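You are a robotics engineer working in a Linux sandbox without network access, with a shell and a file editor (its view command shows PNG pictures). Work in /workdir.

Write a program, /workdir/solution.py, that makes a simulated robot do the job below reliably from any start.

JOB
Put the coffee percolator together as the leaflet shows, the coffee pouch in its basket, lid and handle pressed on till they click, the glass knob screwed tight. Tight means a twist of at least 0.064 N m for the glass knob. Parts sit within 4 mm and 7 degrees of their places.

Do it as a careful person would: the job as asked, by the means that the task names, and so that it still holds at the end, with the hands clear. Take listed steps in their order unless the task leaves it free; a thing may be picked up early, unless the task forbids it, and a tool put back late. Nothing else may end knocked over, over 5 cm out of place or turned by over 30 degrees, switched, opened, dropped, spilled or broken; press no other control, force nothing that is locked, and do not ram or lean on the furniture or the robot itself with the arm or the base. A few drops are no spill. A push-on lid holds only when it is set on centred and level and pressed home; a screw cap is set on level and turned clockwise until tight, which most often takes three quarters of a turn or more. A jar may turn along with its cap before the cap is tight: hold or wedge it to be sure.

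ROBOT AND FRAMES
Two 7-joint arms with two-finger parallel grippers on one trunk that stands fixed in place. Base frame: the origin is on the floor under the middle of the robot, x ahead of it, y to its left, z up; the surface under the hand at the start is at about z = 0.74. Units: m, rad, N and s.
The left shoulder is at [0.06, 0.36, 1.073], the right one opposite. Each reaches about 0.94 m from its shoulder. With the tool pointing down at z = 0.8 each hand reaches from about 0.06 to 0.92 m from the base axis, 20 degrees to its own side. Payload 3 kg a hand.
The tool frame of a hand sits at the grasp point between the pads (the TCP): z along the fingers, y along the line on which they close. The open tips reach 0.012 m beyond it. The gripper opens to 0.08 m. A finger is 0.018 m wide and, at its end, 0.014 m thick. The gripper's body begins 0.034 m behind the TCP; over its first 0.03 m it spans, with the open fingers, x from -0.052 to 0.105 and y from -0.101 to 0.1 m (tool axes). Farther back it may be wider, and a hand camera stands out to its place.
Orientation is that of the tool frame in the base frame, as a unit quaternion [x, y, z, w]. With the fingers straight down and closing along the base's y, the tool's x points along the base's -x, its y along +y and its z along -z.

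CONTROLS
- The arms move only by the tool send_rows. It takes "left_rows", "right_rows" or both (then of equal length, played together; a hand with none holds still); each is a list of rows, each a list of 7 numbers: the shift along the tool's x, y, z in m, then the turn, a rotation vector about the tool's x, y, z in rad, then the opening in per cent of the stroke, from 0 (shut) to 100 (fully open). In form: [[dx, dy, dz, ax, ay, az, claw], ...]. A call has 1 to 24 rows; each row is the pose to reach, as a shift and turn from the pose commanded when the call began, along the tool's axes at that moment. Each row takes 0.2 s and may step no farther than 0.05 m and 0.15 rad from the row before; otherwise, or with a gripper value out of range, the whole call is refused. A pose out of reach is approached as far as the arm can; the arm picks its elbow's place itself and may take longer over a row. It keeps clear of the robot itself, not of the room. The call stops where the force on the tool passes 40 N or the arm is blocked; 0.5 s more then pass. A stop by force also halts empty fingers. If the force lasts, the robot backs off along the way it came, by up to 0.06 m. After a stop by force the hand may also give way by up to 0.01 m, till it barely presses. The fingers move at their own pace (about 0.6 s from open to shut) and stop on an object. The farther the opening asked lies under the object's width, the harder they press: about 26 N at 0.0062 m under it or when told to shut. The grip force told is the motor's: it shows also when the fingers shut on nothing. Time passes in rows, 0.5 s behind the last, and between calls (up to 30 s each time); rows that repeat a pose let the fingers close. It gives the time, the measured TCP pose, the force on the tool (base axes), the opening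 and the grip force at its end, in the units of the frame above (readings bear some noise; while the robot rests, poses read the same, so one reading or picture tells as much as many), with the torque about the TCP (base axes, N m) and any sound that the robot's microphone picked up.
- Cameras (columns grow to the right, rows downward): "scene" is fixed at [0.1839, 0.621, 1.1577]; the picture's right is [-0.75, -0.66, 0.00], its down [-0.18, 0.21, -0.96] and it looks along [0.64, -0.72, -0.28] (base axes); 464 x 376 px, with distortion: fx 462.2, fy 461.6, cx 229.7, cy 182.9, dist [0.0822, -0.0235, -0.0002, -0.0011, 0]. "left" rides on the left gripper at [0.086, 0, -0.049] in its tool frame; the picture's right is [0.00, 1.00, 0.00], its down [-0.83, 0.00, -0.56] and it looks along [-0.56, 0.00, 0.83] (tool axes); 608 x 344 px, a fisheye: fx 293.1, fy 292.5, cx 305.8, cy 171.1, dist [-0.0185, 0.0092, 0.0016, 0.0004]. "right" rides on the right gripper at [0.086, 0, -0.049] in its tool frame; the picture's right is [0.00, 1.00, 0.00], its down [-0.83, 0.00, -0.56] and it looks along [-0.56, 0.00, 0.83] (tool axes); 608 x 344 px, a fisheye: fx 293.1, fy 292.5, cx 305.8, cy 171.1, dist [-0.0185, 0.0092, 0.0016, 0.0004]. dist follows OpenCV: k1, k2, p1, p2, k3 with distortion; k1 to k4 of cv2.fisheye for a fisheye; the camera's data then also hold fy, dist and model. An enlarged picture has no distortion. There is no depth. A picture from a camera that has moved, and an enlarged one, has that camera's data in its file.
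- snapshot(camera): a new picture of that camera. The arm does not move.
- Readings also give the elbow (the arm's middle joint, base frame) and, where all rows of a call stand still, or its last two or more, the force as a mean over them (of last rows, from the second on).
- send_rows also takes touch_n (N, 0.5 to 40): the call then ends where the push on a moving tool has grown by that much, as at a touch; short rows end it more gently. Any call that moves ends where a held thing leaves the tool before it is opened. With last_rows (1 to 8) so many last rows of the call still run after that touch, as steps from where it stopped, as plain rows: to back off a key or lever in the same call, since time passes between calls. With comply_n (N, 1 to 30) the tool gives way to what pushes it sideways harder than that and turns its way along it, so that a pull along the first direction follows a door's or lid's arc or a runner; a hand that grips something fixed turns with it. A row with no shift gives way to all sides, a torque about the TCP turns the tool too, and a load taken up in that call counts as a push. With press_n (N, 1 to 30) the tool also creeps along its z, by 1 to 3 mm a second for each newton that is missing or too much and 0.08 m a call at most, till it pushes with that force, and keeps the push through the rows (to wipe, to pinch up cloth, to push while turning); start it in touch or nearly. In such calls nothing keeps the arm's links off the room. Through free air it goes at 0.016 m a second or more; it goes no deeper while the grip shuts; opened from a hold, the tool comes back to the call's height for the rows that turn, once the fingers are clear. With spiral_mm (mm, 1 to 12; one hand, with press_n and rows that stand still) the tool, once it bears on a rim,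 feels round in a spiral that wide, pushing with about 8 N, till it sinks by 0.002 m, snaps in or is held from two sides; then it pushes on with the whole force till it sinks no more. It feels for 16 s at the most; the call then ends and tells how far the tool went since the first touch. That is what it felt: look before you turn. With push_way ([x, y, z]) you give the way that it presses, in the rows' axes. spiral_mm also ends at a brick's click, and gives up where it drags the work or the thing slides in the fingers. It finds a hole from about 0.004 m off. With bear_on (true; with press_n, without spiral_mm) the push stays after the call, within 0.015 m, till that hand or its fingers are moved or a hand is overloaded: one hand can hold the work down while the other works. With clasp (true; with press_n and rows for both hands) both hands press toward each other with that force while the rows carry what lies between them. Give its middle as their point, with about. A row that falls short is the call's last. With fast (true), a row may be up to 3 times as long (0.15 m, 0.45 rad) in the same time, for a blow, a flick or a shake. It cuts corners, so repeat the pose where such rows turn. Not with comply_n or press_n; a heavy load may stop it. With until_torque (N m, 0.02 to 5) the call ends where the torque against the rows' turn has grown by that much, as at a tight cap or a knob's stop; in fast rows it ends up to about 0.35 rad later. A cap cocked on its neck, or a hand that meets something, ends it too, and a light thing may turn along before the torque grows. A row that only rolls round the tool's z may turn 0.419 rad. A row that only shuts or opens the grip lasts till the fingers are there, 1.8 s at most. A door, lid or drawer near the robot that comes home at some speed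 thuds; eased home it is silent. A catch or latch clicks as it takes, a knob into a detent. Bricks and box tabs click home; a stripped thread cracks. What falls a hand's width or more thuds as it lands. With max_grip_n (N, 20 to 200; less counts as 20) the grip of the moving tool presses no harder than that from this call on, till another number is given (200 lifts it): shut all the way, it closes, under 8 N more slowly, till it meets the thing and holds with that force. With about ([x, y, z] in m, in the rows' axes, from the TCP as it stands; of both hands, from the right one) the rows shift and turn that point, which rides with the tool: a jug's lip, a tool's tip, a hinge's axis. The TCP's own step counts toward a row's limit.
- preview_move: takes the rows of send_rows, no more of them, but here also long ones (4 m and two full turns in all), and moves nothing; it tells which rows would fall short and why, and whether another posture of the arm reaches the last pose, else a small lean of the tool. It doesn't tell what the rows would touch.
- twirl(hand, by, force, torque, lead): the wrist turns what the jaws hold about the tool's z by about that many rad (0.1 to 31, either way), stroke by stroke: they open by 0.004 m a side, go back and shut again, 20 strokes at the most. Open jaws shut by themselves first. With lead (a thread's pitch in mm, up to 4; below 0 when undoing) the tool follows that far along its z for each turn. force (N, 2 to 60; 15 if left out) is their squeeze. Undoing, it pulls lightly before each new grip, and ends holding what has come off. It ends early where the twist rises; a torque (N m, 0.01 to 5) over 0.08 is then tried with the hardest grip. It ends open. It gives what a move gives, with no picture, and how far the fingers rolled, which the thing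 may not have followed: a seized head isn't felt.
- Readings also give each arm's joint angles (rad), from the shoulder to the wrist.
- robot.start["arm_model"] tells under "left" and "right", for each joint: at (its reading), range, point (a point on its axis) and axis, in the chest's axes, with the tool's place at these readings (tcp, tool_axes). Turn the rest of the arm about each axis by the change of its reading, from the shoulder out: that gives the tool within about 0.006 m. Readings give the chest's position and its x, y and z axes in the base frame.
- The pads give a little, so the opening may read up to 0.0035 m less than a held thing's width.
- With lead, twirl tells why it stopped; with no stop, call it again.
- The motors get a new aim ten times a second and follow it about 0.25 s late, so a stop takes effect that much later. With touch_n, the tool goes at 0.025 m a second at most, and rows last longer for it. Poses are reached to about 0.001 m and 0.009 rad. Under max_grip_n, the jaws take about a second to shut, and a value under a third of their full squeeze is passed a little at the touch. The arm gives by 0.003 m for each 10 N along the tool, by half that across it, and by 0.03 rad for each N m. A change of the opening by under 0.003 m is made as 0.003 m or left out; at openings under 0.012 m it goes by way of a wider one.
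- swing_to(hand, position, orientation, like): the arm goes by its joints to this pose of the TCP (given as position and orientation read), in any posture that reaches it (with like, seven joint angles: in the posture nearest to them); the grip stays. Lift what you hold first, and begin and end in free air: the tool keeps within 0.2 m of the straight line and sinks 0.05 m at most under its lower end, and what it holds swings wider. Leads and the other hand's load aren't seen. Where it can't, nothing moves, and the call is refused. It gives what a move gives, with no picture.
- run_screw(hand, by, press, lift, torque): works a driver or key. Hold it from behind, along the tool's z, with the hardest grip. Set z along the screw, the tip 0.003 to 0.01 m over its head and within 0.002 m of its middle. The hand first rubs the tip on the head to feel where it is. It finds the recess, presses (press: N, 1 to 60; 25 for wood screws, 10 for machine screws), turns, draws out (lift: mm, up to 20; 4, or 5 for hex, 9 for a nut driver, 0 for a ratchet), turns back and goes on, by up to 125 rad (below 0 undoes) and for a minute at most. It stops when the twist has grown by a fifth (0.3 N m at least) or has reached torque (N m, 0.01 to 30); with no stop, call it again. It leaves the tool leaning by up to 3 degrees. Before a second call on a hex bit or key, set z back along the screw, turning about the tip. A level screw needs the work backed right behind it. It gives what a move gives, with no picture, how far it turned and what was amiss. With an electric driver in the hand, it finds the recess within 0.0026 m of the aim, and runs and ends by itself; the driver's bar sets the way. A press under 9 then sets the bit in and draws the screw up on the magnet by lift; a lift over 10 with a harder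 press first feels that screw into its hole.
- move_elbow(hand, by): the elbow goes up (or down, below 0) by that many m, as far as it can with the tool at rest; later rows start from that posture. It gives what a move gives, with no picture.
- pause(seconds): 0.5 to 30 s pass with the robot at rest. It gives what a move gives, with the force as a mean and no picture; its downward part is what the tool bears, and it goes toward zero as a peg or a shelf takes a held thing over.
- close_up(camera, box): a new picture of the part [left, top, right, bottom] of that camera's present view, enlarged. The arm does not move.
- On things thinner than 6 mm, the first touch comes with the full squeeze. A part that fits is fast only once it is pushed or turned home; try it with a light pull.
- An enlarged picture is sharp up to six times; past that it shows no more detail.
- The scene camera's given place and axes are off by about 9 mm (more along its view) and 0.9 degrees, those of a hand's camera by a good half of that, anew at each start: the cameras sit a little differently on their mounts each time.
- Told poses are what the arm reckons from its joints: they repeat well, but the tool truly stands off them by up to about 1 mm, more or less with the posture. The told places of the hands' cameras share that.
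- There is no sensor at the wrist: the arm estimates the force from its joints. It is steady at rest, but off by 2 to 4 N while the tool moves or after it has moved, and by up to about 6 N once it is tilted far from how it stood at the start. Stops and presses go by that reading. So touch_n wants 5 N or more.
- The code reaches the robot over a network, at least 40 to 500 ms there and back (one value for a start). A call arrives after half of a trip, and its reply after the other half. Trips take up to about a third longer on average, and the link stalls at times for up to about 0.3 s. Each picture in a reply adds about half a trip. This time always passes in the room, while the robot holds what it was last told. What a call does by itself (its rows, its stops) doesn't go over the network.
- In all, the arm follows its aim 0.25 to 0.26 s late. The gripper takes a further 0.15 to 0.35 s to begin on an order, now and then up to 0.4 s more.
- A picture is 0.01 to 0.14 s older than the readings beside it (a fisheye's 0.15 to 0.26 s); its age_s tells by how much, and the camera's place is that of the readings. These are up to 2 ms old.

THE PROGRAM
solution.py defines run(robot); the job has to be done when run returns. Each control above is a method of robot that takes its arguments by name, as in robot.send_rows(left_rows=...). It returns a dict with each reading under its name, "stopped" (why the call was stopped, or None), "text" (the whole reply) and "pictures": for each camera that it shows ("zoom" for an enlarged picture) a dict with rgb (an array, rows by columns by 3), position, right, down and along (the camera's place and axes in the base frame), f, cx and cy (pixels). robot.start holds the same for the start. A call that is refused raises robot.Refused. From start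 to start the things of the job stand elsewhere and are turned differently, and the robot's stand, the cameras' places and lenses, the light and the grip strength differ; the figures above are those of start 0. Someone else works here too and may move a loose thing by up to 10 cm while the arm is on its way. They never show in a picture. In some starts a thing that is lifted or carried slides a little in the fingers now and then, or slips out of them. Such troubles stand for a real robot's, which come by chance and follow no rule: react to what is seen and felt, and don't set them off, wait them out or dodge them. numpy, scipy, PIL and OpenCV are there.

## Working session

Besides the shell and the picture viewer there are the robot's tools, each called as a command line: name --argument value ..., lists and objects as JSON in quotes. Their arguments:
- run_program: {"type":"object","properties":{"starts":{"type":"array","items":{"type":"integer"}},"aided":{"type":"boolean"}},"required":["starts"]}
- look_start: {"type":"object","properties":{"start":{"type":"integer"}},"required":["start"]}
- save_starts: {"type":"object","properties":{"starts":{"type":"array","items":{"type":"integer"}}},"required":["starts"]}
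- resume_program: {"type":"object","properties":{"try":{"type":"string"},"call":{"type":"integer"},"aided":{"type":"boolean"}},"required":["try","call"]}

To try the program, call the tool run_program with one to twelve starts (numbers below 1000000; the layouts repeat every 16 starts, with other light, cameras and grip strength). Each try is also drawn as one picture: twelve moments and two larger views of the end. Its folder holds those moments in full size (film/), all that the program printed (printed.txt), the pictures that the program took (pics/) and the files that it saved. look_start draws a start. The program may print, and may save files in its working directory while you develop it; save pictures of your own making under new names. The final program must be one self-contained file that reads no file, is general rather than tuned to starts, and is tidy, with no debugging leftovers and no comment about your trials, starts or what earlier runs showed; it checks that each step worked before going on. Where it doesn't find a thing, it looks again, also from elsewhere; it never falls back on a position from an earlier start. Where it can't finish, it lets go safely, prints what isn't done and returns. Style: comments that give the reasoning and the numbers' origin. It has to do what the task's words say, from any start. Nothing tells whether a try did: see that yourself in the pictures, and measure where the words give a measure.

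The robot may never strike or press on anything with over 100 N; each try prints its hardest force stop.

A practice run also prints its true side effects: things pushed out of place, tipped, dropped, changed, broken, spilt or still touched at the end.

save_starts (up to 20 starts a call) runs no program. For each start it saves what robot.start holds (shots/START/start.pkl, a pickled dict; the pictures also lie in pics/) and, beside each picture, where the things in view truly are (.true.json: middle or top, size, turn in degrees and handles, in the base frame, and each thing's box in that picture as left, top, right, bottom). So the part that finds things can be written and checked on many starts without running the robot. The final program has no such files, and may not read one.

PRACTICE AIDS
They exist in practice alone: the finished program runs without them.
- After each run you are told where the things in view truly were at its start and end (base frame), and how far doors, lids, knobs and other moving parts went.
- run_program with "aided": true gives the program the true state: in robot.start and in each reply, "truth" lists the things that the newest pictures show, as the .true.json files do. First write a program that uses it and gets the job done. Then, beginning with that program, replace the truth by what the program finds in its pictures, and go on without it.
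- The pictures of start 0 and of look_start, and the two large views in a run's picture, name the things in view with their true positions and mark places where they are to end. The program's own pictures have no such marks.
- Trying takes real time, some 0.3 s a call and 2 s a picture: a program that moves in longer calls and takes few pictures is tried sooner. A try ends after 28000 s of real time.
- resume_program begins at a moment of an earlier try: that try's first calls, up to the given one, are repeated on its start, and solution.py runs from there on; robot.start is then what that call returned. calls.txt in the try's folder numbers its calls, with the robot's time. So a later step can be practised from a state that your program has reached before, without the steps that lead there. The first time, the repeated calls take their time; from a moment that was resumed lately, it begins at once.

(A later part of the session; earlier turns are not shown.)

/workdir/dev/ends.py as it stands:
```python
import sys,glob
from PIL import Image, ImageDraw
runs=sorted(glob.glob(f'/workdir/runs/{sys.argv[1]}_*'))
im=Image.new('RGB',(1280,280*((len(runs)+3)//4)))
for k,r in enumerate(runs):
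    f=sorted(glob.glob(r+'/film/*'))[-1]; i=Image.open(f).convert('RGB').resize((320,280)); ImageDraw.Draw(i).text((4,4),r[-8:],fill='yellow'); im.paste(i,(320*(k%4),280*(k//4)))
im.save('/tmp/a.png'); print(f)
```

run_program --starts '[324,325,326,327,328,329,330,331,332,333,334,335]'

```text
start 324: the program ran to its end; ended at 1409 s after 675 calls; force stops 0; side effects: none; picture: runs/073_start324/film.png
truly, at the start (base frame, m): percolator pot middle [0.781, -0.215, 0.809], turned -10.0 degrees; pump stem middle [0.863, 0.062, 0.811], turned -56.0 degrees; basket spring middle [0.59, -0.131, 0.749], turned -64.0 degrees; coffee basket middle [0.747, 0.126, 0.76], turned 137.0 degrees; coffee pouch middle [0.663, -0.021, 0.753], turned -105.0 degrees; spreader plate middle [0.595, -0.246, 0.748], turned 136.0 degrees; percolator lid middle [0.742, -0.4, 0.756], turned -24.0 degrees; glass knob middle [0.746, -0.534, 0.756], turned -154.0 degrees; wooden handle middle [0.616, -0.552, 0.753], turned -5.0 degrees
truly, at the end (base frame, m): percolator pot middle [0.622, 0.099, 0.809], turned -92.0 degrees; pump stem middle [0.622, 0.097, 0.815], turned -158.0 degrees; basket spring middle [0.623, 0.096, 0.815], turned 161.0 degrees; coffee basket middle [0.622, 0.096, 0.844], turned 70.0 degrees; coffee pouch middle [0.623, 0.097, 0.84], turned 24.0 degrees; spreader plate middle [0.623, 0.096, 0.872], turned -19.0 degrees; percolator lid middle [0.621, 0.097, 0.887], turned 177.0 degrees; glass knob middle [0.621, 0.097, 0.913], turned -159.0 degrees; wooden handle middle [0.618, 0.011, 0.817], turned -106.0 degrees; burner grate middle [0.735, 0.628, 0.965], turned 0.0 degrees; burner cap middle [0.734, 0.628, 0.954], turned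 0.0 degrees
truly, parts that move: red gift box left inner wall turns from 90 (shut) to 0 (open) degrees: -0 at the start, -0 to -0 on the way, -0 at the end; red gift box left wall top turns from 90 (shut) to 0 (open) degrees: -0 at the start, -0 to -0 on the way, -0 at the end; red gift box left outer wall turns from 90 (shut) to 0 (open) degrees: -0 at the start, -0 to -0 on the way, -0 at the end; red gift box left back ear turns from 90 (shut) to 0 (open) degrees: 0 at the start, 0 to 0 on the way, 0 at the end; red gift box left front ear turns from 90 (shut) to 0 (open) degrees: -0 at the start, -0 to -0 on the way, -0 at the end
Trouble: the stem is not in the fingers.
Trouble: the basket is not where it was seen.
Trouble: the basket is not in the fingers.
Trouble: the plate is not in the fingers.
Trouble: the lid is not in the fingers.
The percolator is put together.

start 325: the program ran to its end; ended at 1063 s after 508 calls; force stops 0; side effects: none; picture: runs/073_start325/film.png
truly, at the start (base frame, m): percolator pot middle [0.789, -0.115, 0.809], turned -93.0 degrees; pump stem middle [0.63, -0.112, 0.811], turned -76.0 degrees; basket spring middle [0.8, 0.018, 0.749], turned 2.0 degrees; coffee basket middle [0.681, 0.313, 0.76], turned -149.0 degrees; coffee pouch middle [0.751, 0.169, 0.753], turned -146.0 degrees; spreader plate middle [0.671, -0.335, 0.748], turned 2.0 degrees; percolator lid middle [0.797, -0.354, 0.756], turned -89.0 degrees; glass knob middle [0.69, -0.471, 0.756], turned 88.0 degrees; wooden handle middle [0.634, -0.219, 0.753], turned -49.0 degrees
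truly, at the end (base frame, m): percolator pot middle [0.643, 0.082, 0.809], turned -104.0 degrees; pump stem middle [0.642, 0.079, 0.815], turned -137.0 degrees; basket spring middle [0.642, 0.077, 0.815], turned -45.0 degrees; coffee basket middle [0.642, 0.078, 0.844], turned -80.0 degrees; coffee pouch middle [0.641, 0.079, 0.84], turned 24.0 degrees; spreader plate middle [0.642, 0.078, 0.872], turned -82.0 degrees; percolator lid middle [0.642, 0.08, 0.887], turned -171.0 degrees; glass knob middle [0.642, 0.08, 0.913], turned 137.0 degrees; wooden handle middle [0.622, -0.004, 0.817], turned -106.0 degrees; burner grate middle [0.735, 0.728, 0.965], turned 0.0 degrees; burner cap middle [0.734, 0.728, 0.954], turned 0.0 degrees
truly, parts that move: red gift box left inner wall turns from 90 (shut) to 0 (open) degrees: -0 at the start, -0 to -0 on the way, -0 at the end; red gift box left wall top turns from 90 (shut) to 0 (open) degrees: -0 at the start, -0 to -0 on the way, -0 at the end; red gift box left outer wall turns from 90 (shut) to 0 (open) degrees: -0 at the start, -0 to -0 on the way, -0 at the end; red gift box left back ear turns from 90 (shut) to 0 (open) degrees: 0 at the start, 0 to 0 on the way, 0 at the end; red gift box left front ear turns from 90 (shut) to 0 (open) degrees: -0 at the start, -0 to -0 on the way, -0 at the end; red gift box left lid wing turns from 90 (shut) to 0 (open) degrees: 0 at the start, 0 to 0 on the way, 0 at the end
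Trouble: the right hand met something on its way down.
The percolator is put together.

start 326: the program ran to its end; ended at 1022 s after 493 calls; force stops 0; side effects: none; picture: runs/073_start326/film.png
truly, at the start (base frame, m): percolator pot middle [0.671, 0.03, 0.809], turned 85.0 degrees; pump stem middle [0.792, -0.066, 0.811], turned -2.0 degrees; basket spring middle [0.775, 0.097, 0.749], turned 19.0 degrees; coffee basket middle [0.646, 0.275, 0.76], turned 10.0 degrees; coffee pouch middle [0.762, 0.289, 0.753], turned 131.0 degrees; spreader plate middle [0.669, -0.404, 0.748], turned -159.0 degrees; percolator lid middle [0.743, -0.27, 0.756], turned -96.0 degrees; glass knob middle [0.699, -0.148, 0.756], turned -117.0 degrees; wooden handle middle [0.863, -0.189, 0.753], turned -135.0 degrees
truly, at the end (base frame, m): percolator pot middle [0.675, 0.035, 0.809], turned -102.0 degrees; pump stem middle [0.675, 0.033, 0.815], turned 107.0 degrees; basket spring middle [0.676, 0.034, 0.815], turned -66.0 degrees; coffee basket middle [0.676, 0.034, 0.844], turned -88.0 degrees; coffee pouch middle [0.674, 0.034, 0.84], turned 24.0 degrees; spreader plate middle [0.675, 0.033, 0.872], turned -55.0 degrees; percolator lid middle [0.675, 0.033, 0.887], turned -6.0 degrees; glass knob middle [0.675, 0.033, 0.913], turned 26.0 degrees; wooden handle middle [0.657, -0.051, 0.817], turned -83.0 degrees; burner grate middle [0.735, 0.728, 0.965], turned 0.0 degrees; burner cap middle [0.734, 0.728, 0.954], turned 0.0 degrees
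truly, parts that move: red gift box left inner wall turns from 90 (shut) to 0 (open) degrees: -0 at the start, -0 to -0 on the way, -0 at the end; red gift box left wall top turns from 90 (shut) to 0 (open) degrees: -0 at the start, -0 to -0 on the way, -0 at the end; red gift box left outer wall turns from 90 (shut) to 0 (open) degrees: -0 at the start, -0 to -0 on the way, -0 at the end; red gift box left front ear turns from 90 (shut) to 0 (open) degrees: -0 at the start, -0 to -0 on the way, -0 at the end; red gift box left back ear turns from 90 (shut) to 0 (open) degrees: 0 at the start, 0 to 0 on the way, 0 at the end
Trouble: the spring is not where it was seen.
The percolator is put together.

start 327: the program ran to its end; ended at 914 s after 514 calls; force stops 0; side effects: none; picture: runs/073_start327/film.png
truly, at the start (base frame, m): percolator pot middle [0.782, -0.105, 0.809], turned -79.0 degrees; pump stem middle [0.856, 0.126, 0.811], turned -125.0 degrees; basket spring middle [0.722, 0.105, 0.749], turned 158.0 degrees; coffee basket middle [0.704, 0.195, 0.76], turned -118.0 degrees; coffee pouch middle [0.602, 0.075, 0.753], turned 88.0 degrees; spreader plate middle [0.781, -0.289, 0.748], turned -136.0 degrees; percolator lid middle [0.735, -0.471, 0.756], turned -158.0 degrees; glass knob middle [0.627, -0.324, 0.756], turned 131.0 degrees; wooden handle middle [0.624, -0.14, 0.753], turned -53.0 degrees
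truly, at the end (base frame, m): percolator pot middle [0.711, -0.022, 0.809], turned -103.0 degrees; pump stem middle [0.711, -0.024, 0.815], turned -68.0 degrees; basket spring middle [0.712, -0.024, 0.815], turned 130.0 degrees; coffee basket middle [0.711, -0.024, 0.844], turned -60.0 degrees; coffee pouch middle [0.712, -0.025, 0.84], turned -129.0 degrees; spreader plate middle [0.71, -0.023, 0.872], turned 122.0 degrees; percolator lid middle [0.71, -0.025, 0.887], turned 119.0 degrees; glass knob middle [0.71, -0.025, 0.913], turned 155.0 degrees; wooden handle middle [0.691, -0.108, 0.817], turned -128.0 degrees; burner grate middle [0.735, 0.728, 0.965], turned 0.0 degrees; burner cap middle [0.734, 0.728, 0.954], turned 0.0 degrees
truly, parts that move: red gift box left inner wall turns from 90 (shut) to 0 (open) degrees: -0 at the start, -0 to -0 on the way, -0 at the end; red gift box left wall top turns from 90 (shut) to 0 (open) degrees: -0 at the start, -0 to -0 on the way, -0 at the end; red gift box left outer wall turns from 90 (shut) to 0 (open) degrees: -0 at the start, -0 to -0 on the way, -0 at the end; red gift box left back ear turns from 90 (shut) to 0 (open) degrees: 0 at the start, 0 to 0 on the way, 0 at the end; red gift box left lid wing turns from 90 (shut) to 0 (open) degrees: 0 at the start, 0 to 0 on the way, 0 at the end; red gift box left front ear turns from 90 (shut) to 0 (open) degrees: -0 at the start, -0 to -0 on the way, -0 at the end
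The percolator is put together.

start 328: the program ran to its end; ended at 943 s after 501 calls; force stops 0; side effects: none; picture: runs/073_start328/film.png
truly, at the start (base frame, m): percolator pot middle [0.694, -0.003, 0.809], turned -66.0 degrees; pump stem middle [0.793, 0.163, 0.811], turned 123.0 degrees; basket spring middle [0.827, -0.158, 0.749], turned -172.0 degrees; coffee basket middle [0.679, 0.17, 0.76], turned -93.0 degrees; coffee pouch middle [0.841, 0.29, 0.753], turned -142.0 degrees; spreader plate middle [0.629, -0.295, 0.748], turned 71.0 degrees; percolator lid middle [0.796, -0.316, 0.756], turned -66.0 degrees; glass knob middle [0.574, -0.155, 0.756], turned -77.0 degrees; wooden handle middle [0.737, -0.502, 0.753], turned -33.0 degrees
truly, at the end (base frame, m): percolator pot middle [0.698, -0.002, 0.809], turned -97.0 degrees; pump stem middle [0.699, -0.004, 0.815], turned 168.0 degrees; basket spring middle [0.7, -0.003, 0.815], turned 177.0 degrees; coffee basket middle [0.7, -0.004, 0.844], turned 24.0 degrees; coffee pouch middle [0.7, -0.004, 0.84], turned -108.0 degrees; spreader plate middle [0.699, -0.004, 0.872], turned -39.0 degrees; percolator lid middle [0.698, -0.004, 0.887], turned 146.0 degrees; glass knob middle [0.698, -0.004, 0.913], turned -17.0 degrees; wooden handle middle [0.688, -0.09, 0.817], turned -106.0 degrees; burner grate middle [0.735, 0.728, 0.965], turned 0.0 degrees
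truly, parts that move: red gift box left inner wall turns from 90 (shut) to 0 (open) degrees: -0 at the start, -0 to -0 on the way, -0 at the end; red gift box left wall top turns from 90 (shut) to 0 (open) degrees: -0 at the start, -0 to -0 on the way, -0 at the end; red gift box left outer wall turns from 90 (shut) to 0 (open) degrees: -0 at the start, -0 to -0 on the way, -0 at the end; red gift box left back ear turns from 90 (shut) to 0 (open) degrees: 0 at the start, 0 to 0 on the way, 0 at the end; red gift box left front ear turns from 90 (shut) to 0 (open) degrees: -0 at the start, -0 to -0 on the way, -0 at the end; red gift box left lid wing turns from 90 (shut) to 0 (open) degrees: 0 at the start, 0 to 0 on the way, 0 at the end
Trouble: the lid is not in the fingers.
The percolator is put together.

start 329: the program ran to its end; ended at 853 s after 471 calls; force stops 0; side effects: none; picture: runs/073_start329/film.png
truly, at the start (base frame, m): percolator pot middle [0.788, 0.045, 0.809], turned -9.0 degrees; pump stem middle [0.828, -0.211, 0.811], turned -37.0 degrees; basket spring middle [0.792, 0.174, 0.749], turned -135.0 degrees; coffee basket middle [0.717, 0.289, 0.76], turned -127.0 degrees; coffee pouch middle [0.622, 0.029, 0.753], turned -172.0 degrees; spreader plate middle [0.617, -0.071, 0.748], turned -87.0 degrees; percolator lid middle [0.67, -0.409, 0.756], turned 93.0 degrees; glass knob middle [0.794, -0.382, 0.756], turned -103.0 degrees; wooden handle middle [0.697, -0.196, 0.753], turned 131.0 degrees
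truly, at the end (base frame, m): percolator pot middle [0.647, 0.003, 0.809], turned -103.0 degrees; pump stem middle [0.645, 0.0, 0.815], turned 153.0 degrees; basket spring middle [0.645, 0.001, 0.815], turned -14.0 degrees; coffee basket middle [0.645, 0.0, 0.844], turned -82.0 degrees; coffee pouch middle [0.643, -0.001, 0.84], turned -37.0 degrees; spreader plate middle [0.645, 0.0, 0.872], turned 120.0 degrees; percolator lid middle [0.646, 0.001, 0.887], turned -63.0 degrees; glass knob middle [0.646, 0.001, 0.913], turned -141.0 degrees; wooden handle middle [0.627, -0.083, 0.817], turned -104.0 degrees; burner grate middle [0.735, 0.728, 0.965], turned 0.0 degrees; burner cap middle [0.734, 0.728, 0.954], turned 0.0 degrees
truly, parts that move: red gift box left inner wall turns from 90 (shut) to 0 (open) degrees: -0 at the start, -0 to -0 on the way, -0 at the end; red gift box left wall top turns from 90 (shut) to 0 (open) degrees: -0 at the start, -0 to -0 on the way, -0 at the end; red gift box left outer wall turns from 90 (shut) to 0 (open) degrees: -0 at the start, -0 to -0 on the way, -0 at the end; red gift box left front ear turns from 90 (shut) to 0 (open) degrees: -0 at the start, -0 to -0 on the way, -0 at the end; red gift box left back ear turns from 90 (shut) to 0 (open) degrees: 0 at the start, 0 to 0 on the way, 0 at the end
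The percolator is put together.

start 330: the program ran to its end; ended at 831 s after 454 calls; force stops 0; side effects: none; picture: runs/073_start330/film.png
truly, at the start (base frame, m): percolator pot middle [0.77, -0.089, 0.809], turned -21.0 degrees; pump stem middle [0.667, 0.201, 0.811], turned 175.0 degrees; basket spring middle [0.796, 0.277, 0.749], turned -8.0 degrees; coffee basket middle [0.595, 0.006, 0.76], turned -7.0 degrees; coffee pouch middle [0.774, 0.165, 0.753], turned -74.0 degrees; spreader plate middle [0.601, -0.358, 0.748], turned 35.0 degrees; percolator lid middle [0.741, -0.312, 0.756], turned 13.0 degrees; glass knob middle [0.706, -0.439, 0.756], turned 26.0 degrees; wooden handle middle [0.843, -0.36, 0.753], turned -71.0 degrees
truly, at the end (base frame, m): percolator pot middle [0.636, -0.142, 0.809], turned -101.0 degrees; pump stem middle [0.636, -0.145, 0.815], turned 173.0 degrees; basket spring middle [0.636, -0.145, 0.815], turned -19.0 degrees; coffee basket middle [0.635, -0.145, 0.844], turned 85.0 degrees; coffee pouch middle [0.635, -0.145, 0.84], turned -76.0 degrees; spreader plate middle [0.636, -0.145, 0.872], turned -130.0 degrees; percolator lid middle [0.635, -0.144, 0.887], turned -127.0 degrees; glass knob middle [0.635, -0.144, 0.913], turned 124.0 degrees; wooden handle middle [0.619, -0.229, 0.817], turned -108.0 degrees; burner grate middle [0.735, 0.728, 0.965], turned 0.0 degrees; burner cap middle [0.734, 0.728, 0.954], turned 0.0 degrees
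truly, parts that move: red gift box left inner wall turns from 90 (shut) to 0 (open) degrees: -0 at the start, -0 to -0 on the way, -0 at the end; red gift box left wall top turns from 90 (shut) to 0 (open) degrees: -0 at the start, -0 to -0 on the way, -0 at the end; red gift box left outer wall turns from 90 (shut) to 0 (open) degrees: -0 at the start, -0 to -0 on the way, -0 at the end; red gift box left back ear turns from 90 (shut) to 0 (open) degrees: 0 at the start, 0 to 0 on the way, 0 at the end; red gift box left front ear turns from 90 (shut) to 0 (open) degrees: -0 at the start, -0 to -0 on the way, -0 at the end; red gift box left lid wing turns from 90 (shut) to 0 (open) degrees: 0 at the start, 0 to 0 on the way, 0 at the end
The percolator is put together.

start 331: the program ran to its end; ended at 1126 s after 482 calls; force stops 0; side effects: none; picture: runs/073_start331/film.png
truly, at the start (base frame, m): percolator pot middle [0.777, -0.155, 0.809], turned -9.0 degrees; pump stem middle [0.851, 0.008, 0.811], turned -28.0 degrees; basket spring middle [0.74, -0.023, 0.749], turned -3.0 degrees; coffee basket middle [0.695, 0.085, 0.76], turned -8.0 degrees; coffee pouch middle [0.706, 0.256, 0.753], turned 151.0 degrees; spreader plate middle [0.571, -0.196, 0.748], turned -48.0 degrees; percolator lid middle [0.733, -0.318, 0.756], turned -154.0 degrees; glass knob middle [0.861, -0.426, 0.756], turned 158.0 degrees; wooden handle middle [0.695, -0.451, 0.753], turned -102.0 degrees; burner grate middle [0.735, 0.728, 0.965], turned 0.0 degrees; burner cap middle [0.734, 0.728, 0.954], turned 0.0 degrees
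truly, at the end (base frame, m): percolator pot middle [0.621, -0.045, 0.809], turned -88.0 degrees; pump stem middle [0.621, -0.048, 0.815], turned -58.0 degrees; basket spring middle [0.622, -0.048, 0.815], turned 118.0 degrees; coffee basket middle [0.621, -0.048, 0.844], turned 66.0 degrees; coffee pouch middle [0.622, -0.048, 0.84], turned 152.0 degrees; spreader plate middle [0.621, -0.048, 0.872], turned 140.0 degrees; percolator lid middle [0.621, -0.047, 0.887], turned 64.0 degrees; glass knob middle [0.621, -0.047, 0.913], turned -67.0 degrees; wooden handle middle [0.624, -0.133, 0.817], turned -107.0 degrees; burner grate middle [0.735, 0.728, 0.965], turned 0.0 degrees; burner cap middle [0.734, 0.728, 0.954], turned 0.0 degrees
truly, parts that move: red gift box left inner wall turns from 90 (shut) to 0 (open) degrees: -0 at the start, -0 to -0 on the way, -0 at the end; red gift box left wall top turns from 90 (shut) to 0 (open) degrees: -0 at the start, -0 to -0 on the way, -0 at the end; red gift box left back ear turns from 90 (shut) to 0 (open) degrees: 0 at the start, 0 to 0 on the way, 0 at the end; red gift box left lid wing turns from 90 (shut) to 0 (open) degrees: 0 at the start, 0 to 0 on the way, 0 at the end; red gift box left outer wall turns from 90 (shut) to 0 (open) degrees: -0 at the start, -0 to -0 on the way, -0 at the end; red gift box left front ear turns from 90 (shut) to 0 (open) degrees: -0 at the start, -0 to -0 on the way, -0 at the end
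Trouble: the fingers shut on 0 mm, which isn't the plate.
The percolator is put together.

start 332: the program ran to its end; ended at 887 s after 451 calls; force stops 0; side effects: none; picture: runs/073_start332/film.png
truly, at the start (base frame, m): percolator pot middle [0.688, -0.04, 0.809], turned -155.0 degrees; pump stem middle [0.595, 0.155, 0.811], turned -50.0 degrees; basket spring middle [0.626, 0.231, 0.749], turned 160.0 degrees; coffee basket middle [0.758, 0.133, 0.76], turned 94.0 degrees; coffee pouch middle [0.635, 0.335, 0.753], turned -78.0 degrees; spreader plate middle [0.609, -0.261, 0.748], turned -60.0 degrees; percolator lid middle [0.742, -0.259, 0.756], turned 8.0 degrees; glass knob middle [0.828, -0.348, 0.756], turned -91.0 degrees; wooden handle middle [0.571, -0.377, 0.753], turned -91.0 degrees
truly, at the end (base frame, m): percolator pot middle [0.69, -0.044, 0.809], turned -103.0 degrees; pump stem middle [0.688, -0.046, 0.815], turned 155.0 degrees; basket spring middle [0.688, -0.047, 0.815], turned -64.0 degrees; coffee basket middle [0.688, -0.046, 0.844], turned -123.0 degrees; coffee pouch middle [0.687, -0.045, 0.84], turned 45.0 degrees; spreader plate middle [0.689, -0.046, 0.872], turned -156.0 degrees; percolator lid middle [0.689, -0.046, 0.887], turned -27.0 degrees; glass knob middle [0.689, -0.046, 0.913], turned 136.0 degrees; wooden handle middle [0.669, -0.129, 0.817], turned -104.0 degrees; burner grate middle [0.735, 0.728, 0.965], turned 0.0 degrees; burner cap middle [0.734, 0.728, 0.954], turned 0.0 degrees
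truly, parts that move: red gift box left inner wall turns from 90 (shut) to 0 (open) degrees: -0 at the start, -0 to -0 on the way, -0 at the end; red gift box left wall top turns from 90 (shut) to 0 (open) degrees: -0 at the start, -0 to -0 on the way, -0 at the end
The percolator is put together.

start 333: the program ran to its end; ended at 856 s after 454 calls; force stops 0; side effects: none; picture: runs/073_start333/film.png
truly, at the start (base frame, m): percolator pot middle [0.741, -0.049, 0.809], turned 119.0 degrees; pump stem middle [0.751, 0.122, 0.811], turned 140.0 degrees; basket spring middle [0.629, 0.168, 0.749], turned -16.0 degrees; coffee basket middle [0.687, 0.298, 0.76], turned -138.0 degrees; coffee pouch middle [0.872, 0.16, 0.753], turned -165.0 degrees; spreader plate middle [0.642, -0.35, 0.748], turned 174.0 degrees; percolator lid middle [0.797, -0.258, 0.756], turned 176.0 degrees; glass knob middle [0.582, -0.098, 0.756], turned -134.0 degrees; wooden handle middle [0.752, -0.383, 0.753], turned -6.0 degrees
truly, at the end (base frame, m): percolator pot middle [0.717, -0.019, 0.809], turned -94.0 degrees; pump stem middle [0.716, -0.02, 0.815], turned 17.0 degrees; basket spring middle [0.717, -0.02, 0.815], turned -34.0 degrees; coffee basket middle [0.716, -0.021, 0.844], turned 86.0 degrees; coffee pouch middle [0.715, -0.022, 0.84], turned -7.0 degrees; spreader plate middle [0.715, -0.021, 0.872], turned -120.0 degrees; percolator lid middle [0.717, -0.021, 0.887], turned -111.0 degrees; glass knob middle [0.717, -0.021, 0.913], turned 10.0 degrees; wooden handle middle [0.71, -0.107, 0.817], turned -106.0 degrees; burner grate middle [0.735, 0.728, 0.965], turned 0.0 degrees; burner cap middle [0.734, 0.728, 0.954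], turned 0.0 degrees
truly, parts that move: red gift box left inner wall turns from 90 (shut) to 0 (open) degrees: -0 at the start, -0 to -0 on the way, -0 at the end; red gift box left wall top turns from 90 (shut) to 0 (open) degrees: -0 at the start, -0 to -0 on the way, -0 at the end; red gift box left outer wall turns from 90 (shut) to 0 (open) degrees: -0 at the start, -0 to -0 on the way, -0 at the end; red gift box left back ear turns from 90 (shut) to 0 (open) degrees: 0 at the start, 0 to 0 on the way, 0 at the end
The percolator is put together.

start 334: the program ran to its end; ended at 852 s after 483 calls; force stops 0; side effects: none; picture: runs/073_start334/film.png
truly, at the start (base frame, m): percolator pot middle [0.765, -0.029, 0.809], turned -72.0 degrees; pump stem middle [0.606, -0.149, 0.811], turned -22.0 degrees; basket spring middle [0.845, 0.28, 0.749], turned 140.0 degrees; coffee basket middle [0.67, 0.211, 0.76], turned -153.0 degrees; coffee pouch middle [0.808, 0.178, 0.753], turned -161.0 degrees; spreader plate middle [0.707, -0.311, 0.748], turned 41.0 degrees; percolator lid middle [0.837, -0.339, 0.756], turned -90.0 degrees; glass knob middle [0.697, -0.46, 0.756], turned 6.0 degrees; wooden handle middle [0.796, -0.426, 0.753], turned -36.0 degrees
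truly, at the end (base frame, m): percolator pot middle [0.654, 0.015, 0.809], turned -104.0 degrees; pump stem middle [0.653, 0.012, 0.815], turned -109.0 degrees; basket spring middle [0.653, 0.012, 0.815], turned -175.0 degrees; coffee basket middle [0.653, 0.012, 0.844], turned -133.0 degrees; coffee pouch middle [0.652, 0.012, 0.84], turned -127.0 degrees; spreader plate middle [0.653, 0.012, 0.872], turned -61.0 degrees; percolator lid middle [0.653, 0.013, 0.887], turned -174.0 degrees; glass knob middle [0.653, 0.013, 0.913], turned 37.0 degrees; wooden handle middle [0.632, -0.07, 0.817], turned -101.0 degrees; burner grate middle [0.735, 0.728, 0.965], turned 0.0 degrees; burner cap middle [0.734, 0.728, 0.954], turned 0.0 degrees
truly, parts that move: red gift box left inner wall turns from 90 (shut) to 0 (open) degrees: -0 at the start, -0 to -0 on the way, -0 at the end; red gift box left wall top turns from 90 (shut) to 0 (open) degrees: -0 at the start, -0 to -0 on the way, -0 at the end; red gift box left outer wall turns from 90 (shut) to 0 (open) degrees: -0 at the start, -0 to -0 on the way, -0 at the end; red gift box left back ear turns from 90 (shut) to 0 (open) degrees: 0 at the start, 0 to 0 on the way, 0 at the end; red gift box left front ear turns from 90 (shut) to 0 (open) degrees: -0 at the start, -0 to -0 on the way, -0 at the end; red gift box left lid wing turns from 90 (shut) to 0 (open) degrees: 0 at the start, 0 to 0 on the way, 0 at the end
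The percolator is put together.

start 335: the program ran to its end; ended at 929 s after 481 calls; force stops 0; side effects: none; picture: runs/073_start335/film.png
truly, at the start (base frame, m): percolator pot middle [0.658, -0.363, 0.809], turned 75.0 degrees; pump stem middle [0.792, 0.07, 0.811], turned -55.0 degrees; basket spring middle [0.719, -0.024, 0.749], turned 48.0 degrees; coffee basket middle [0.597, 0.127, 0.76], turned -150.0 degrees; coffee pouch middle [0.648, 0.255, 0.753], turned 82.0 degrees; spreader plate middle [0.823, -0.296, 0.748], turned -110.0 degrees; percolator lid middle [0.83, -0.447, 0.756], turned -37.0 degrees; glass knob middle [0.737, -0.117, 0.756], turned -11.0 degrees; wooden handle middle [0.855, -0.029, 0.753], turned -143.0 degrees
truly, at the end (base frame, m): percolator pot middle [0.625, -0.024, 0.809], turned -106.0 degrees; pump stem middle [0.624, -0.025, 0.815], turned 168.0 degrees; basket spring middle [0.624, -0.025, 0.815], turned 97.0 degrees; coffee basket middle [0.624, -0.025, 0.844], turned -164.0 degrees; coffee pouch middle [0.624, -0.024, 0.84], turned -20.0 degrees; spreader plate middle [0.623, -0.025, 0.872], turned 34.0 degrees; percolator lid middle [0.624, -0.026, 0.887], turned 86.0 degrees; glass knob middle [0.624, -0.026, 0.913], turned -121.0 degrees; wooden handle middle [0.601, -0.109, 0.817], turned -129.0 degrees; burner grate middle [0.735, 0.678, 0.965], turned 0.0 degrees; burner cap middle [0.734, 0.678, 0.954], turned 0.0 degrees
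truly, parts that move: red gift box left inner wall turns from 90 (shut) to 0 (open) degrees: -0 at the start, -0 to -0 on the way, -0 at the end; red gift box left wall top turns from 90 (shut) to 0 (open) degrees: -0 at the start, -0 to -0 on the way, -0 at the end; red gift box left back ear turns from 90 (shut) to 0 (open) degrees: 0 at the start, 0 to 0 on the way, 0 at the end
The percolator is put together.
```

```bash
cd /workdir && python3 dev/ends.py 073 && for s in 324 325 326 328 331; do echo "== $s"; cat runs/073_start$s/printed.txt; done; echo; grep -n -i "touch\|stopp" runs/073_start325/calls.txt | head -40; head -5 runs/073_start325/calls.txt; ls runs/073_start325 runs/073_start325/film
```

```text
/workdir/runs/073_start335/film/11_929s.png
== 324
Trouble: the stem is not in the fingers.
Trouble: the basket is not where it was seen.
Trouble: the basket is not in the fingers.
Trouble: the plate is not in the fingers.
Trouble: the lid is not in the fingers.
The percolator is put together.
== 325
Trouble: the right hand met something on its way down.
The percolator is put together.
== 326
Trouble: the spring is not where it was seen.
The percolator is put together.
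== 328
Trouble: the lid is not in the fingers.
The percolator is put together.
== 331
Trouble: the fingers shut on 0 mm, which isn't the plate.
The percolator is put together.

1 0.9 s send_rows
2 1.9 s send_rows
3 6.3 s send_rows
4 8.0 s swing_to
5 12.0 s send_rows
runs/073_start325:
calls.txt
film
film.png
pics
printed.txt
solution.py

runs/073_start325/film:
00_0s.png
01_39s.png
02_74s.png
03_117s.png
04_181s.png
05_269s.png
06_336s.png
07_466s.png
08_647s.png
09_844s.png
10_937s.png
11_1063s.png
```

View /tmp/a.png

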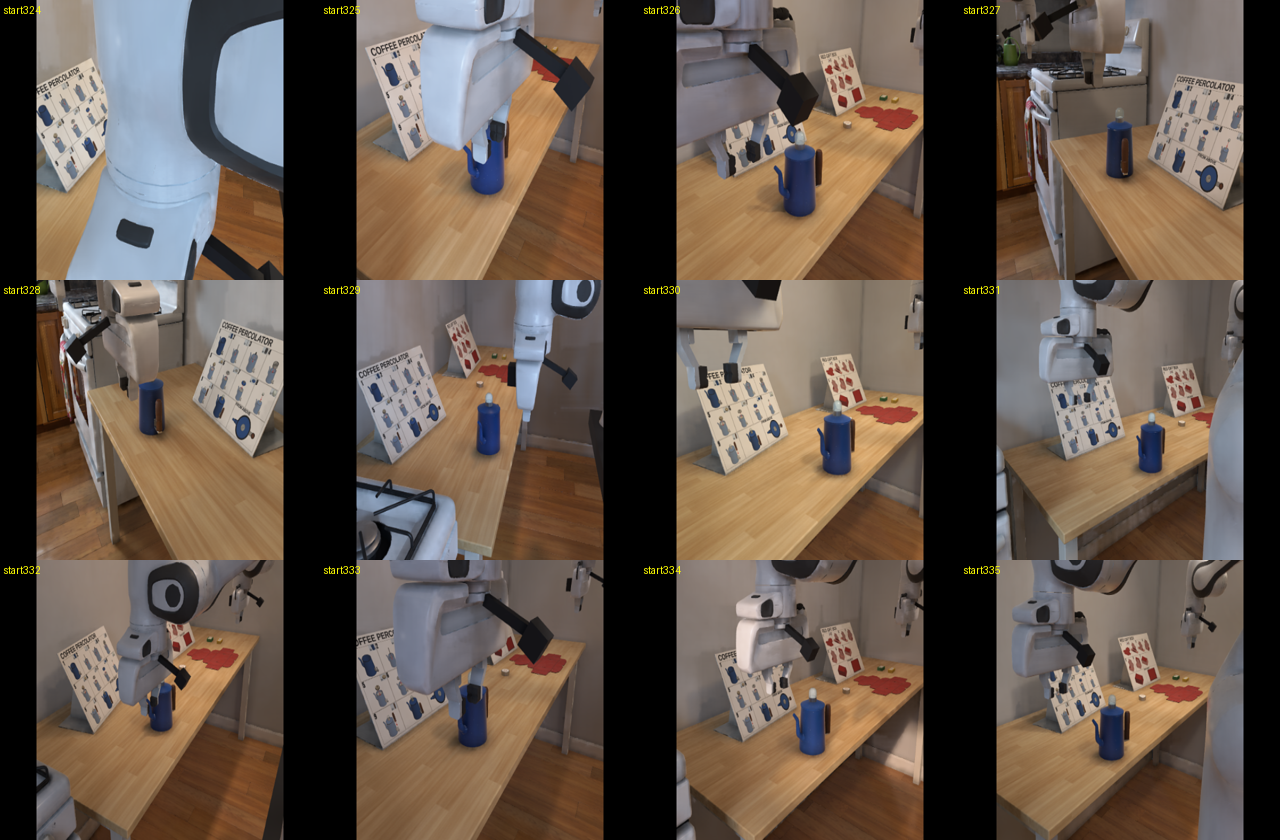

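View /workdir/runs/073_start324/film.png

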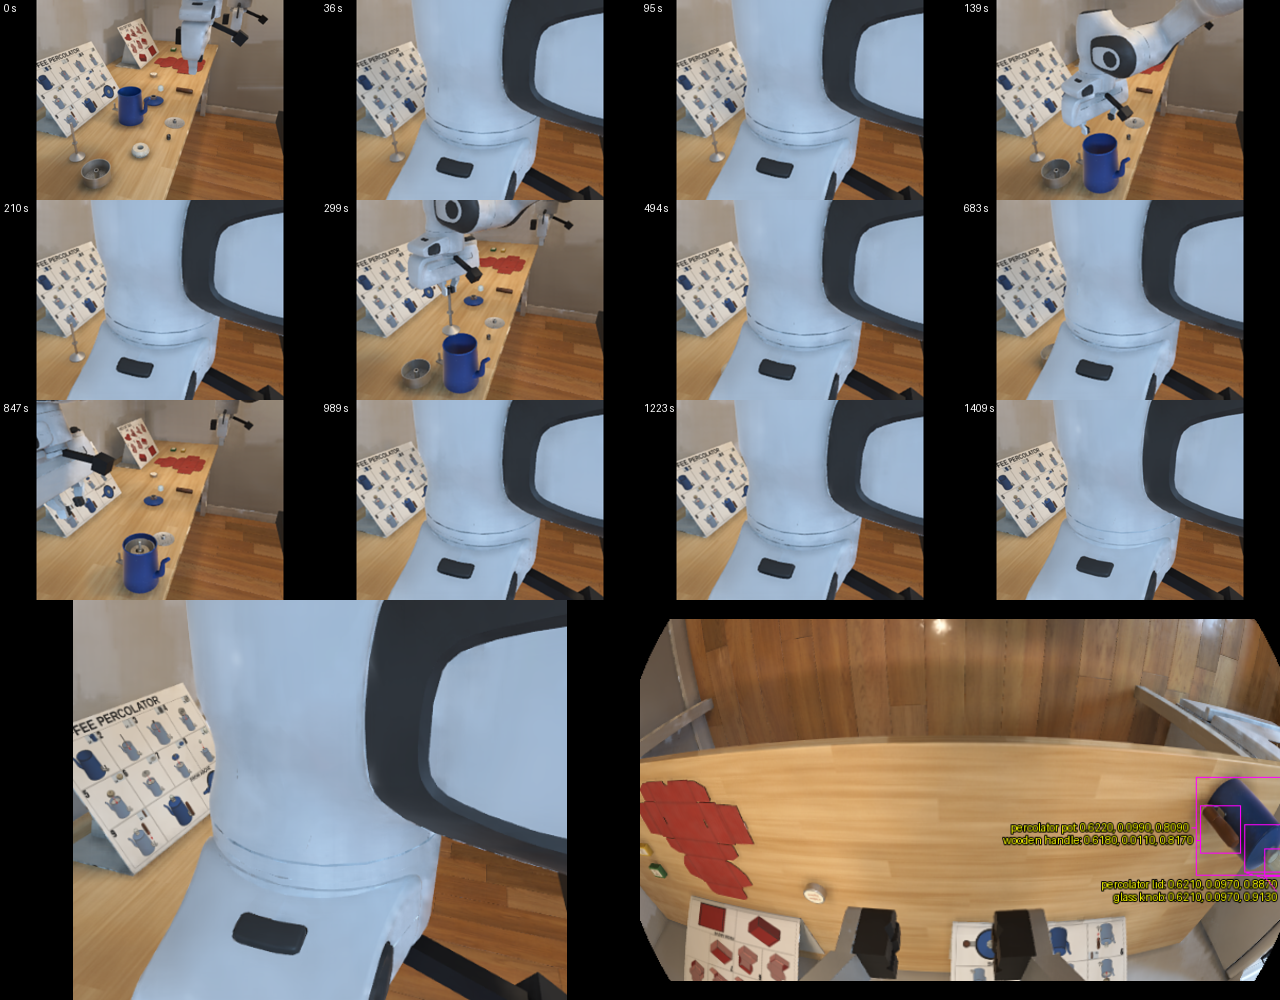

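View /workdir/runs/073_start325/film.png

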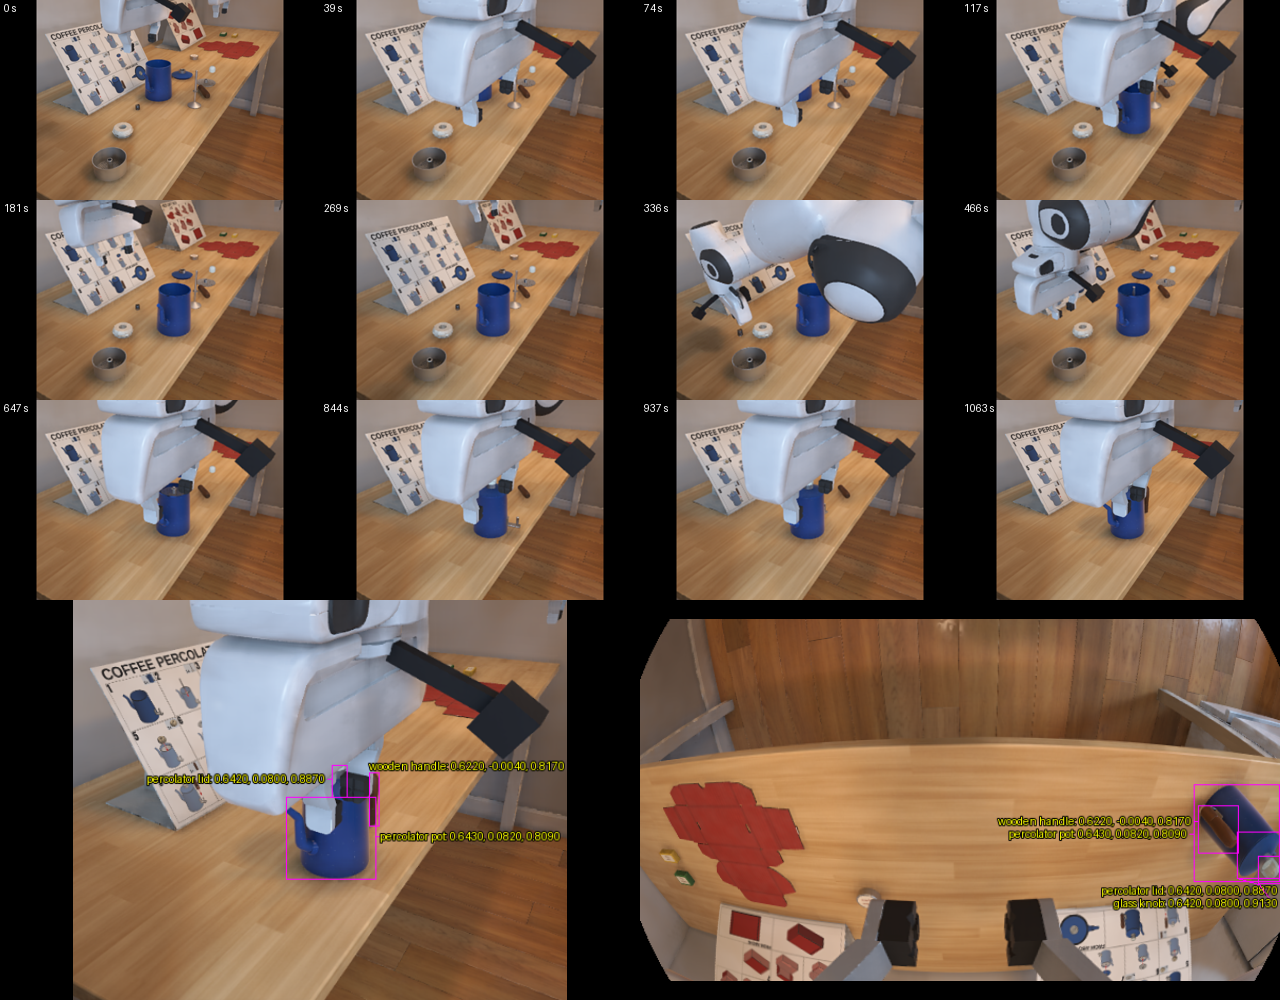

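```bash
cd /workdir && grep -n "met something on its way down" -B22 -A6 solution.py; sed -n 1,30p dev/timeline.py; ls runs/073_start325/pics | wc -l
```

```text
1253-    def clicked(self):
1254-        return self.left.clicked or self.right.clicked
1255-
1256-    # -- getting about
1257-
1258-    def park(self, arm):
1259-        """Before its shoulder and over everything, out of the other arm's way."""
1260-        home = Pose(np.array([0.45, 0.43 * arm.side, 1.06]), 0.0)
1261-        if np.linalg.norm(arm.pose.position - home.position) > 0.01:
1262-            arm.follow(self.table.route(arm, home))
1263-            arm.unwind()
1264-
1265-    def go(self, arm, goal):
1266-        """To the goal, or as low over it as is clear."""
1267-        self.park(self.left if arm is self.right else self.right)
1268-        arm.follow(self.table.route(arm, goal))
1269-
1270-    def descend(self, arm, z):
1271-        """Down to a height at which nothing should be in the way."""
1272-        if arm.pose.position[2] > z + MM:
1273-            arm.feel(z)
1274-        if arm.pose.position[2] > z + 3 * MM:
1275:            raise Mishap(f"the {arm.name} hand met something on its way down")
1276-
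1277-    def by_nearness(self):
1278-        """The arms, the one nearer to the pot first."""
1279-        return sorted(self.arms, key=lambda arm: gap(arm.shoulder, self.table.places[POT].foot))
1280-
1281-    def yaw_at_pot(self, arm, wish, spare=0):
import json,glob,re,sys
run=sys.argv[1]; lo,hi=int(sys.argv[2]),int(sys.argv[3])
calls=[l.split() for l in open(f'runs/{run}/calls.txt')]
pics=iter(sorted(glob.glob(f'runs/{run}/pics/*_zoom.json')))
last=0; line=''
for c in calls:
    n=int(c[0]); t=float(c[1])
    s=f"{c[3][:2]}{n}({t-last:.1f})"; last=t
    if c[3]=='close_up':
        f=next(pics); d=json.load(open(f))
        if lo<=n<=hi: print(line,' => ',n,f[-13:-10],[round(x,3) for x in d['position']], round(d['f'])); 
        line=''
    elif c[3]!='pause': line+=' '+s
if hi>=n: print(line)
188
```

```bash
cd /workdir && python3 dev/timeline.py 073_start325 1 508 | cut -c1-230 | awk 'NR<=175' | awk '{ if (length($0)>75) print }' | head -90; grep -n "self.descend(" solution.py
```

```text
 se1(0.9) se2(1.0) se3(4.4) sw4(1.7) se5(4.0) sw6(1.6) se7(4.4)  =>  9 012 [0.597, 0.271, 1.157] 386
 se13(5.8) se14(1.5) sw15(1.1) se16(5.0)  =>  18 024 [0.599, -0.19, 1.157] 386
 se48(1.5) se49(3.2) se50(1.3) se51(4.3) se52(1.0) se53(1.4) se54(1.5) se55(1.4) se56(5.6) se57(2.4) sw58(1.1) se59(5.6)  =>  61 079 [0.581, 0.154, 1.087] 874
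 se87(5.8) se88(1.5) sw89(1.0) se90(5.0)  =>  92 115 [0.6, -0.189, 1.157] 386
 se96(8.4) se97(1.4) se98(4.0) sw99(1.1) se100(5.7) se101(3.5) se102(1.0) se103(1.9)  =>  105 131 [0.706, -0.002, 0.845] 1512
 se106(1.7) se107(3.3) se108(1.1) se109(1.0) se110(5.6) se111(4.7) sw112(1.0) se113(4.4)  =>  115 142 [0.598, 0.269, 1.157] 386
 se119(5.8) se120(1.4) sw121(1.1) se122(5.2)  =>  124 153 [0.6, -0.19, 1.157] 386
 se128(11.0) sw129(1.2) se130(5.7) se131(3.4) se132(1.9) se133(0.9)  =>  135 165 [0.767, 0.105, 0.857] 1610
 se136(1.7) se137(3.2) se138(1.4) se139(5.1) se140(1.2) se141(1.6) se142(1.5) se143(1.4) se144(1.0) se145(1.0) se146(5.6) se147(2.9) sw148(1.4) se149(5.7) se150(2.8) se151(1.2)  =>  153 186 [0.562, -0.057, 0.99] 948
 se154(1.8) se155(3.2) se156(1.4) se157(3.8)  =>  159 192 [0.629, 0.113, 1.084] 488
 se161(2.1) se162(1.2) se163(1.0) se164(1.1) se165(5.5) se166(5.2) se167(1.4) se168(3.0)  =>  170 204 [0.628, 0.118, 1.037] 633
 se172(1.6) se173(1.0) se174(5.6) se175(1.6) sw176(1.5) se177(5.7) se178(2.4) se179(1.0)  =>  181 216 [0.728, 0.182, 0.871] 1705
 se182(1.6) se183(3.2) se184(1.4) se185(4.7)  =>  187 223 [0.586, 0.035, 0.974] 1048
 se190(2.1) se191(1.2) se192(1.0) se193(1.0) se194(1.0) se195(1.0) se196(1.0) se197(1.1) se198(3.8) se199(1.4) se200(3.5)  =>  202 239 [0.583, 0.03, 1.038] 636
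 se204(1.3) se205(1.0) se206(5.6) se207(1.2) sw208(1.3) se209(5.2) se210(1.5) se211(4.8)  =>  213 251 [0.594, 0.321, 0.889] 680
 se214(1.9) se215(3.3) se216(1.4) se217(5.0)  =>  219 257 [0.619, 0.011, 0.992] 387
 se222(2.0) se223(1.2) se224(1.0) se225(1.0) se226(1.0) se227(1.0) se228(1.0) se229(1.0) se230(5.2) se231(1.5) se232(3.6)  =>  234 273 [0.612, -0.023, 1.038] 716
 se236(1.5) se237(1.0) se238(5.6) se239(1.2) sw240(1.6) se241(5.6) se242(2.3) se243(1.6)  =>  245 285 [0.811, 0.232, 0.875] 946
 se246(1.7) se247(1.0) se248(3.2) se249(1.8) se250(5.7) se251(3.4)  =>  253 294 [0.598, 0.023, 0.979] 565
 se256(2.1) se257(1.2) se258(1.0) se259(1.8) se260(1.2) se261(2.8)  =>  263 304 [0.573, -0.003, 1.038] 716
 se265(1.4) se266(1.0) se267(5.7) se268(1.2) sw269(1.9) se270(5.7) se271(1.0)  =>  273 315 [0.586, -0.338, 0.874] 743
 se274(1.6) se275(3.2) se276(1.2) se277(5.6) se278(1.2)  =>  280 322 [0.614, 0.109, 0.977] 446
 se283(2.0) se284(1.2) se285(2.6) se286(1.5) se287(3.0)  =>  289 331 [0.601, 0.141, 1.038] 726
 se291(1.5) se292(1.0) se293(5.6) se294(2.5) sw295(1.7) se296(5.6) se297(1.5) se298(1.3)  =>  300 343 [0.713, -0.353, 0.892] 687
 se301(1.7) se302(3.2) se303(2.0) se304(5.6) se305(1.4)  =>  307 351 [0.615, 0.11, 0.995] 424
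 se309(2.0) se310(1.4) se311(1.0) se312(1.1) se313(1.0) se314(1.0) se315(1.1) se316(1.1) se317(3.0) se318(4.8) se319(1.4) se320(2.8)  =>  322 366 [0.602, 0.142, 1.037] 721
 se324(1.6) se325(1.0) se326(5.6) se327(2.4) sw328(1.7) se329(5.6) se330(1.1)  =>  332 377 [0.607, -0.455, 0.878] 1330
 se333(1.6) se334(3.2) se335(1.6) se336(5.7) se337(5.6)  =>  339 384 [0.663, 0.101, 1.0] 826
 se341(1.9) se342(1.4) se343(1.0) se344(1.0) se345(1.0) se346(1.0) se347(2.6) se348(5.0) se349(2.3) se350(1.4) se351(1.0) se352(2.3)  =>  354 400 [0.708, 0.019, 1.037] 554
 se356(2.3) se357(1.0) se358(1.1) se359(3.0) se360(1.9) se361(5.1) se362(2.0) se363(1.4) se364(1.2) se365(5.6) se366(1.8)  =>  368 415 [0.708, 0.018, 1.037] 554
 se370(2.2) se371(1.0) se372(1.0) se373(3.0) se374(2.1) se375(5.1) se376(2.2) se377(1.4) se378(1.0) se379(5.6) se380(2.0)  =>  382 429 [0.709, 0.022, 1.037] 554
 se384(2.3) se385(1.0) se386(1.0) se387(3.1) se388(1.8) se389(5.0) se390(1.9) se391(1.4) se392(1.0) se393(5.6) se394(1.8)  =>  396 444 [0.708, 0.024, 1.037] 554
 se398(2.3) se399(1.0) se400(1.0) se401(2.9) se402(1.9) se403(5.0) se404(1.7) se405(1.4) se406(1.0) se407(5.7) se408(1.9)  =>  410 459 [0.71, 0.026, 1.037] 552
 se412(2.3) se413(1.0) se414(1.0) se415(2.8) se416(1.9) se417(5.0) se418(1.8) se419(1.4) se420(1.0) se421(5.6) se422(1.8)  =>  424 473 [0.712, 0.03, 1.038] 554
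 se426(2.3) se427(1.1) se428(1.0) se429(2.9) se430(2.0) se431(5.0) se432(1.8) se433(1.4) se434(1.0) se435(5.6) se436(2.1)  =>  438 488 [0.714, 0.033, 1.037] 554
 se440(2.3) se441(1.0) se442(1.0) se443(3.0) se444(1.7) se445(5.0) se446(1.9) se447(1.4) se448(1.1) se449(2.6)  =>  451 501 [0.717, 0.035, 1.037] 554
 se457(1.4) se458(1.0) se459(5.7) se460(2.6) sw461(1.1) se462(5.7) se463(1.2) se464(1.3)  =>  466 517 [0.567, -0.138, 0.871] 778
 se467(1.9) se468(3.2) se469(1.4) se470(5.7) se471(2.2) se472(5.6) se473(3.2)  =>  474 525 [0.665, 0.203, 1.016] 745
 se475(1.7) se476(3.7) se477(2.4) se478(1.2)  =>  480 532 [0.613, -0.184, 0.965] 2268
 se485(4.4) se486(1.0) se487(1.0) se488(1.1) se489(4.2) se490(1.4) se491(1.4) se492(2.0) se493(5.4) se494(1.8) se495(5.6) se496(1.6) sw497(1.1) se498(5.7) se499(5.6) se500(2.3)  =>  502 555 [0.613, -0.089, 1.037] 939
1435:            self.descend(arm, hover.position[2])
1446:        self.descend(arm, pose.position[2])
1503:        self.descend(arm, start.position[2])
```

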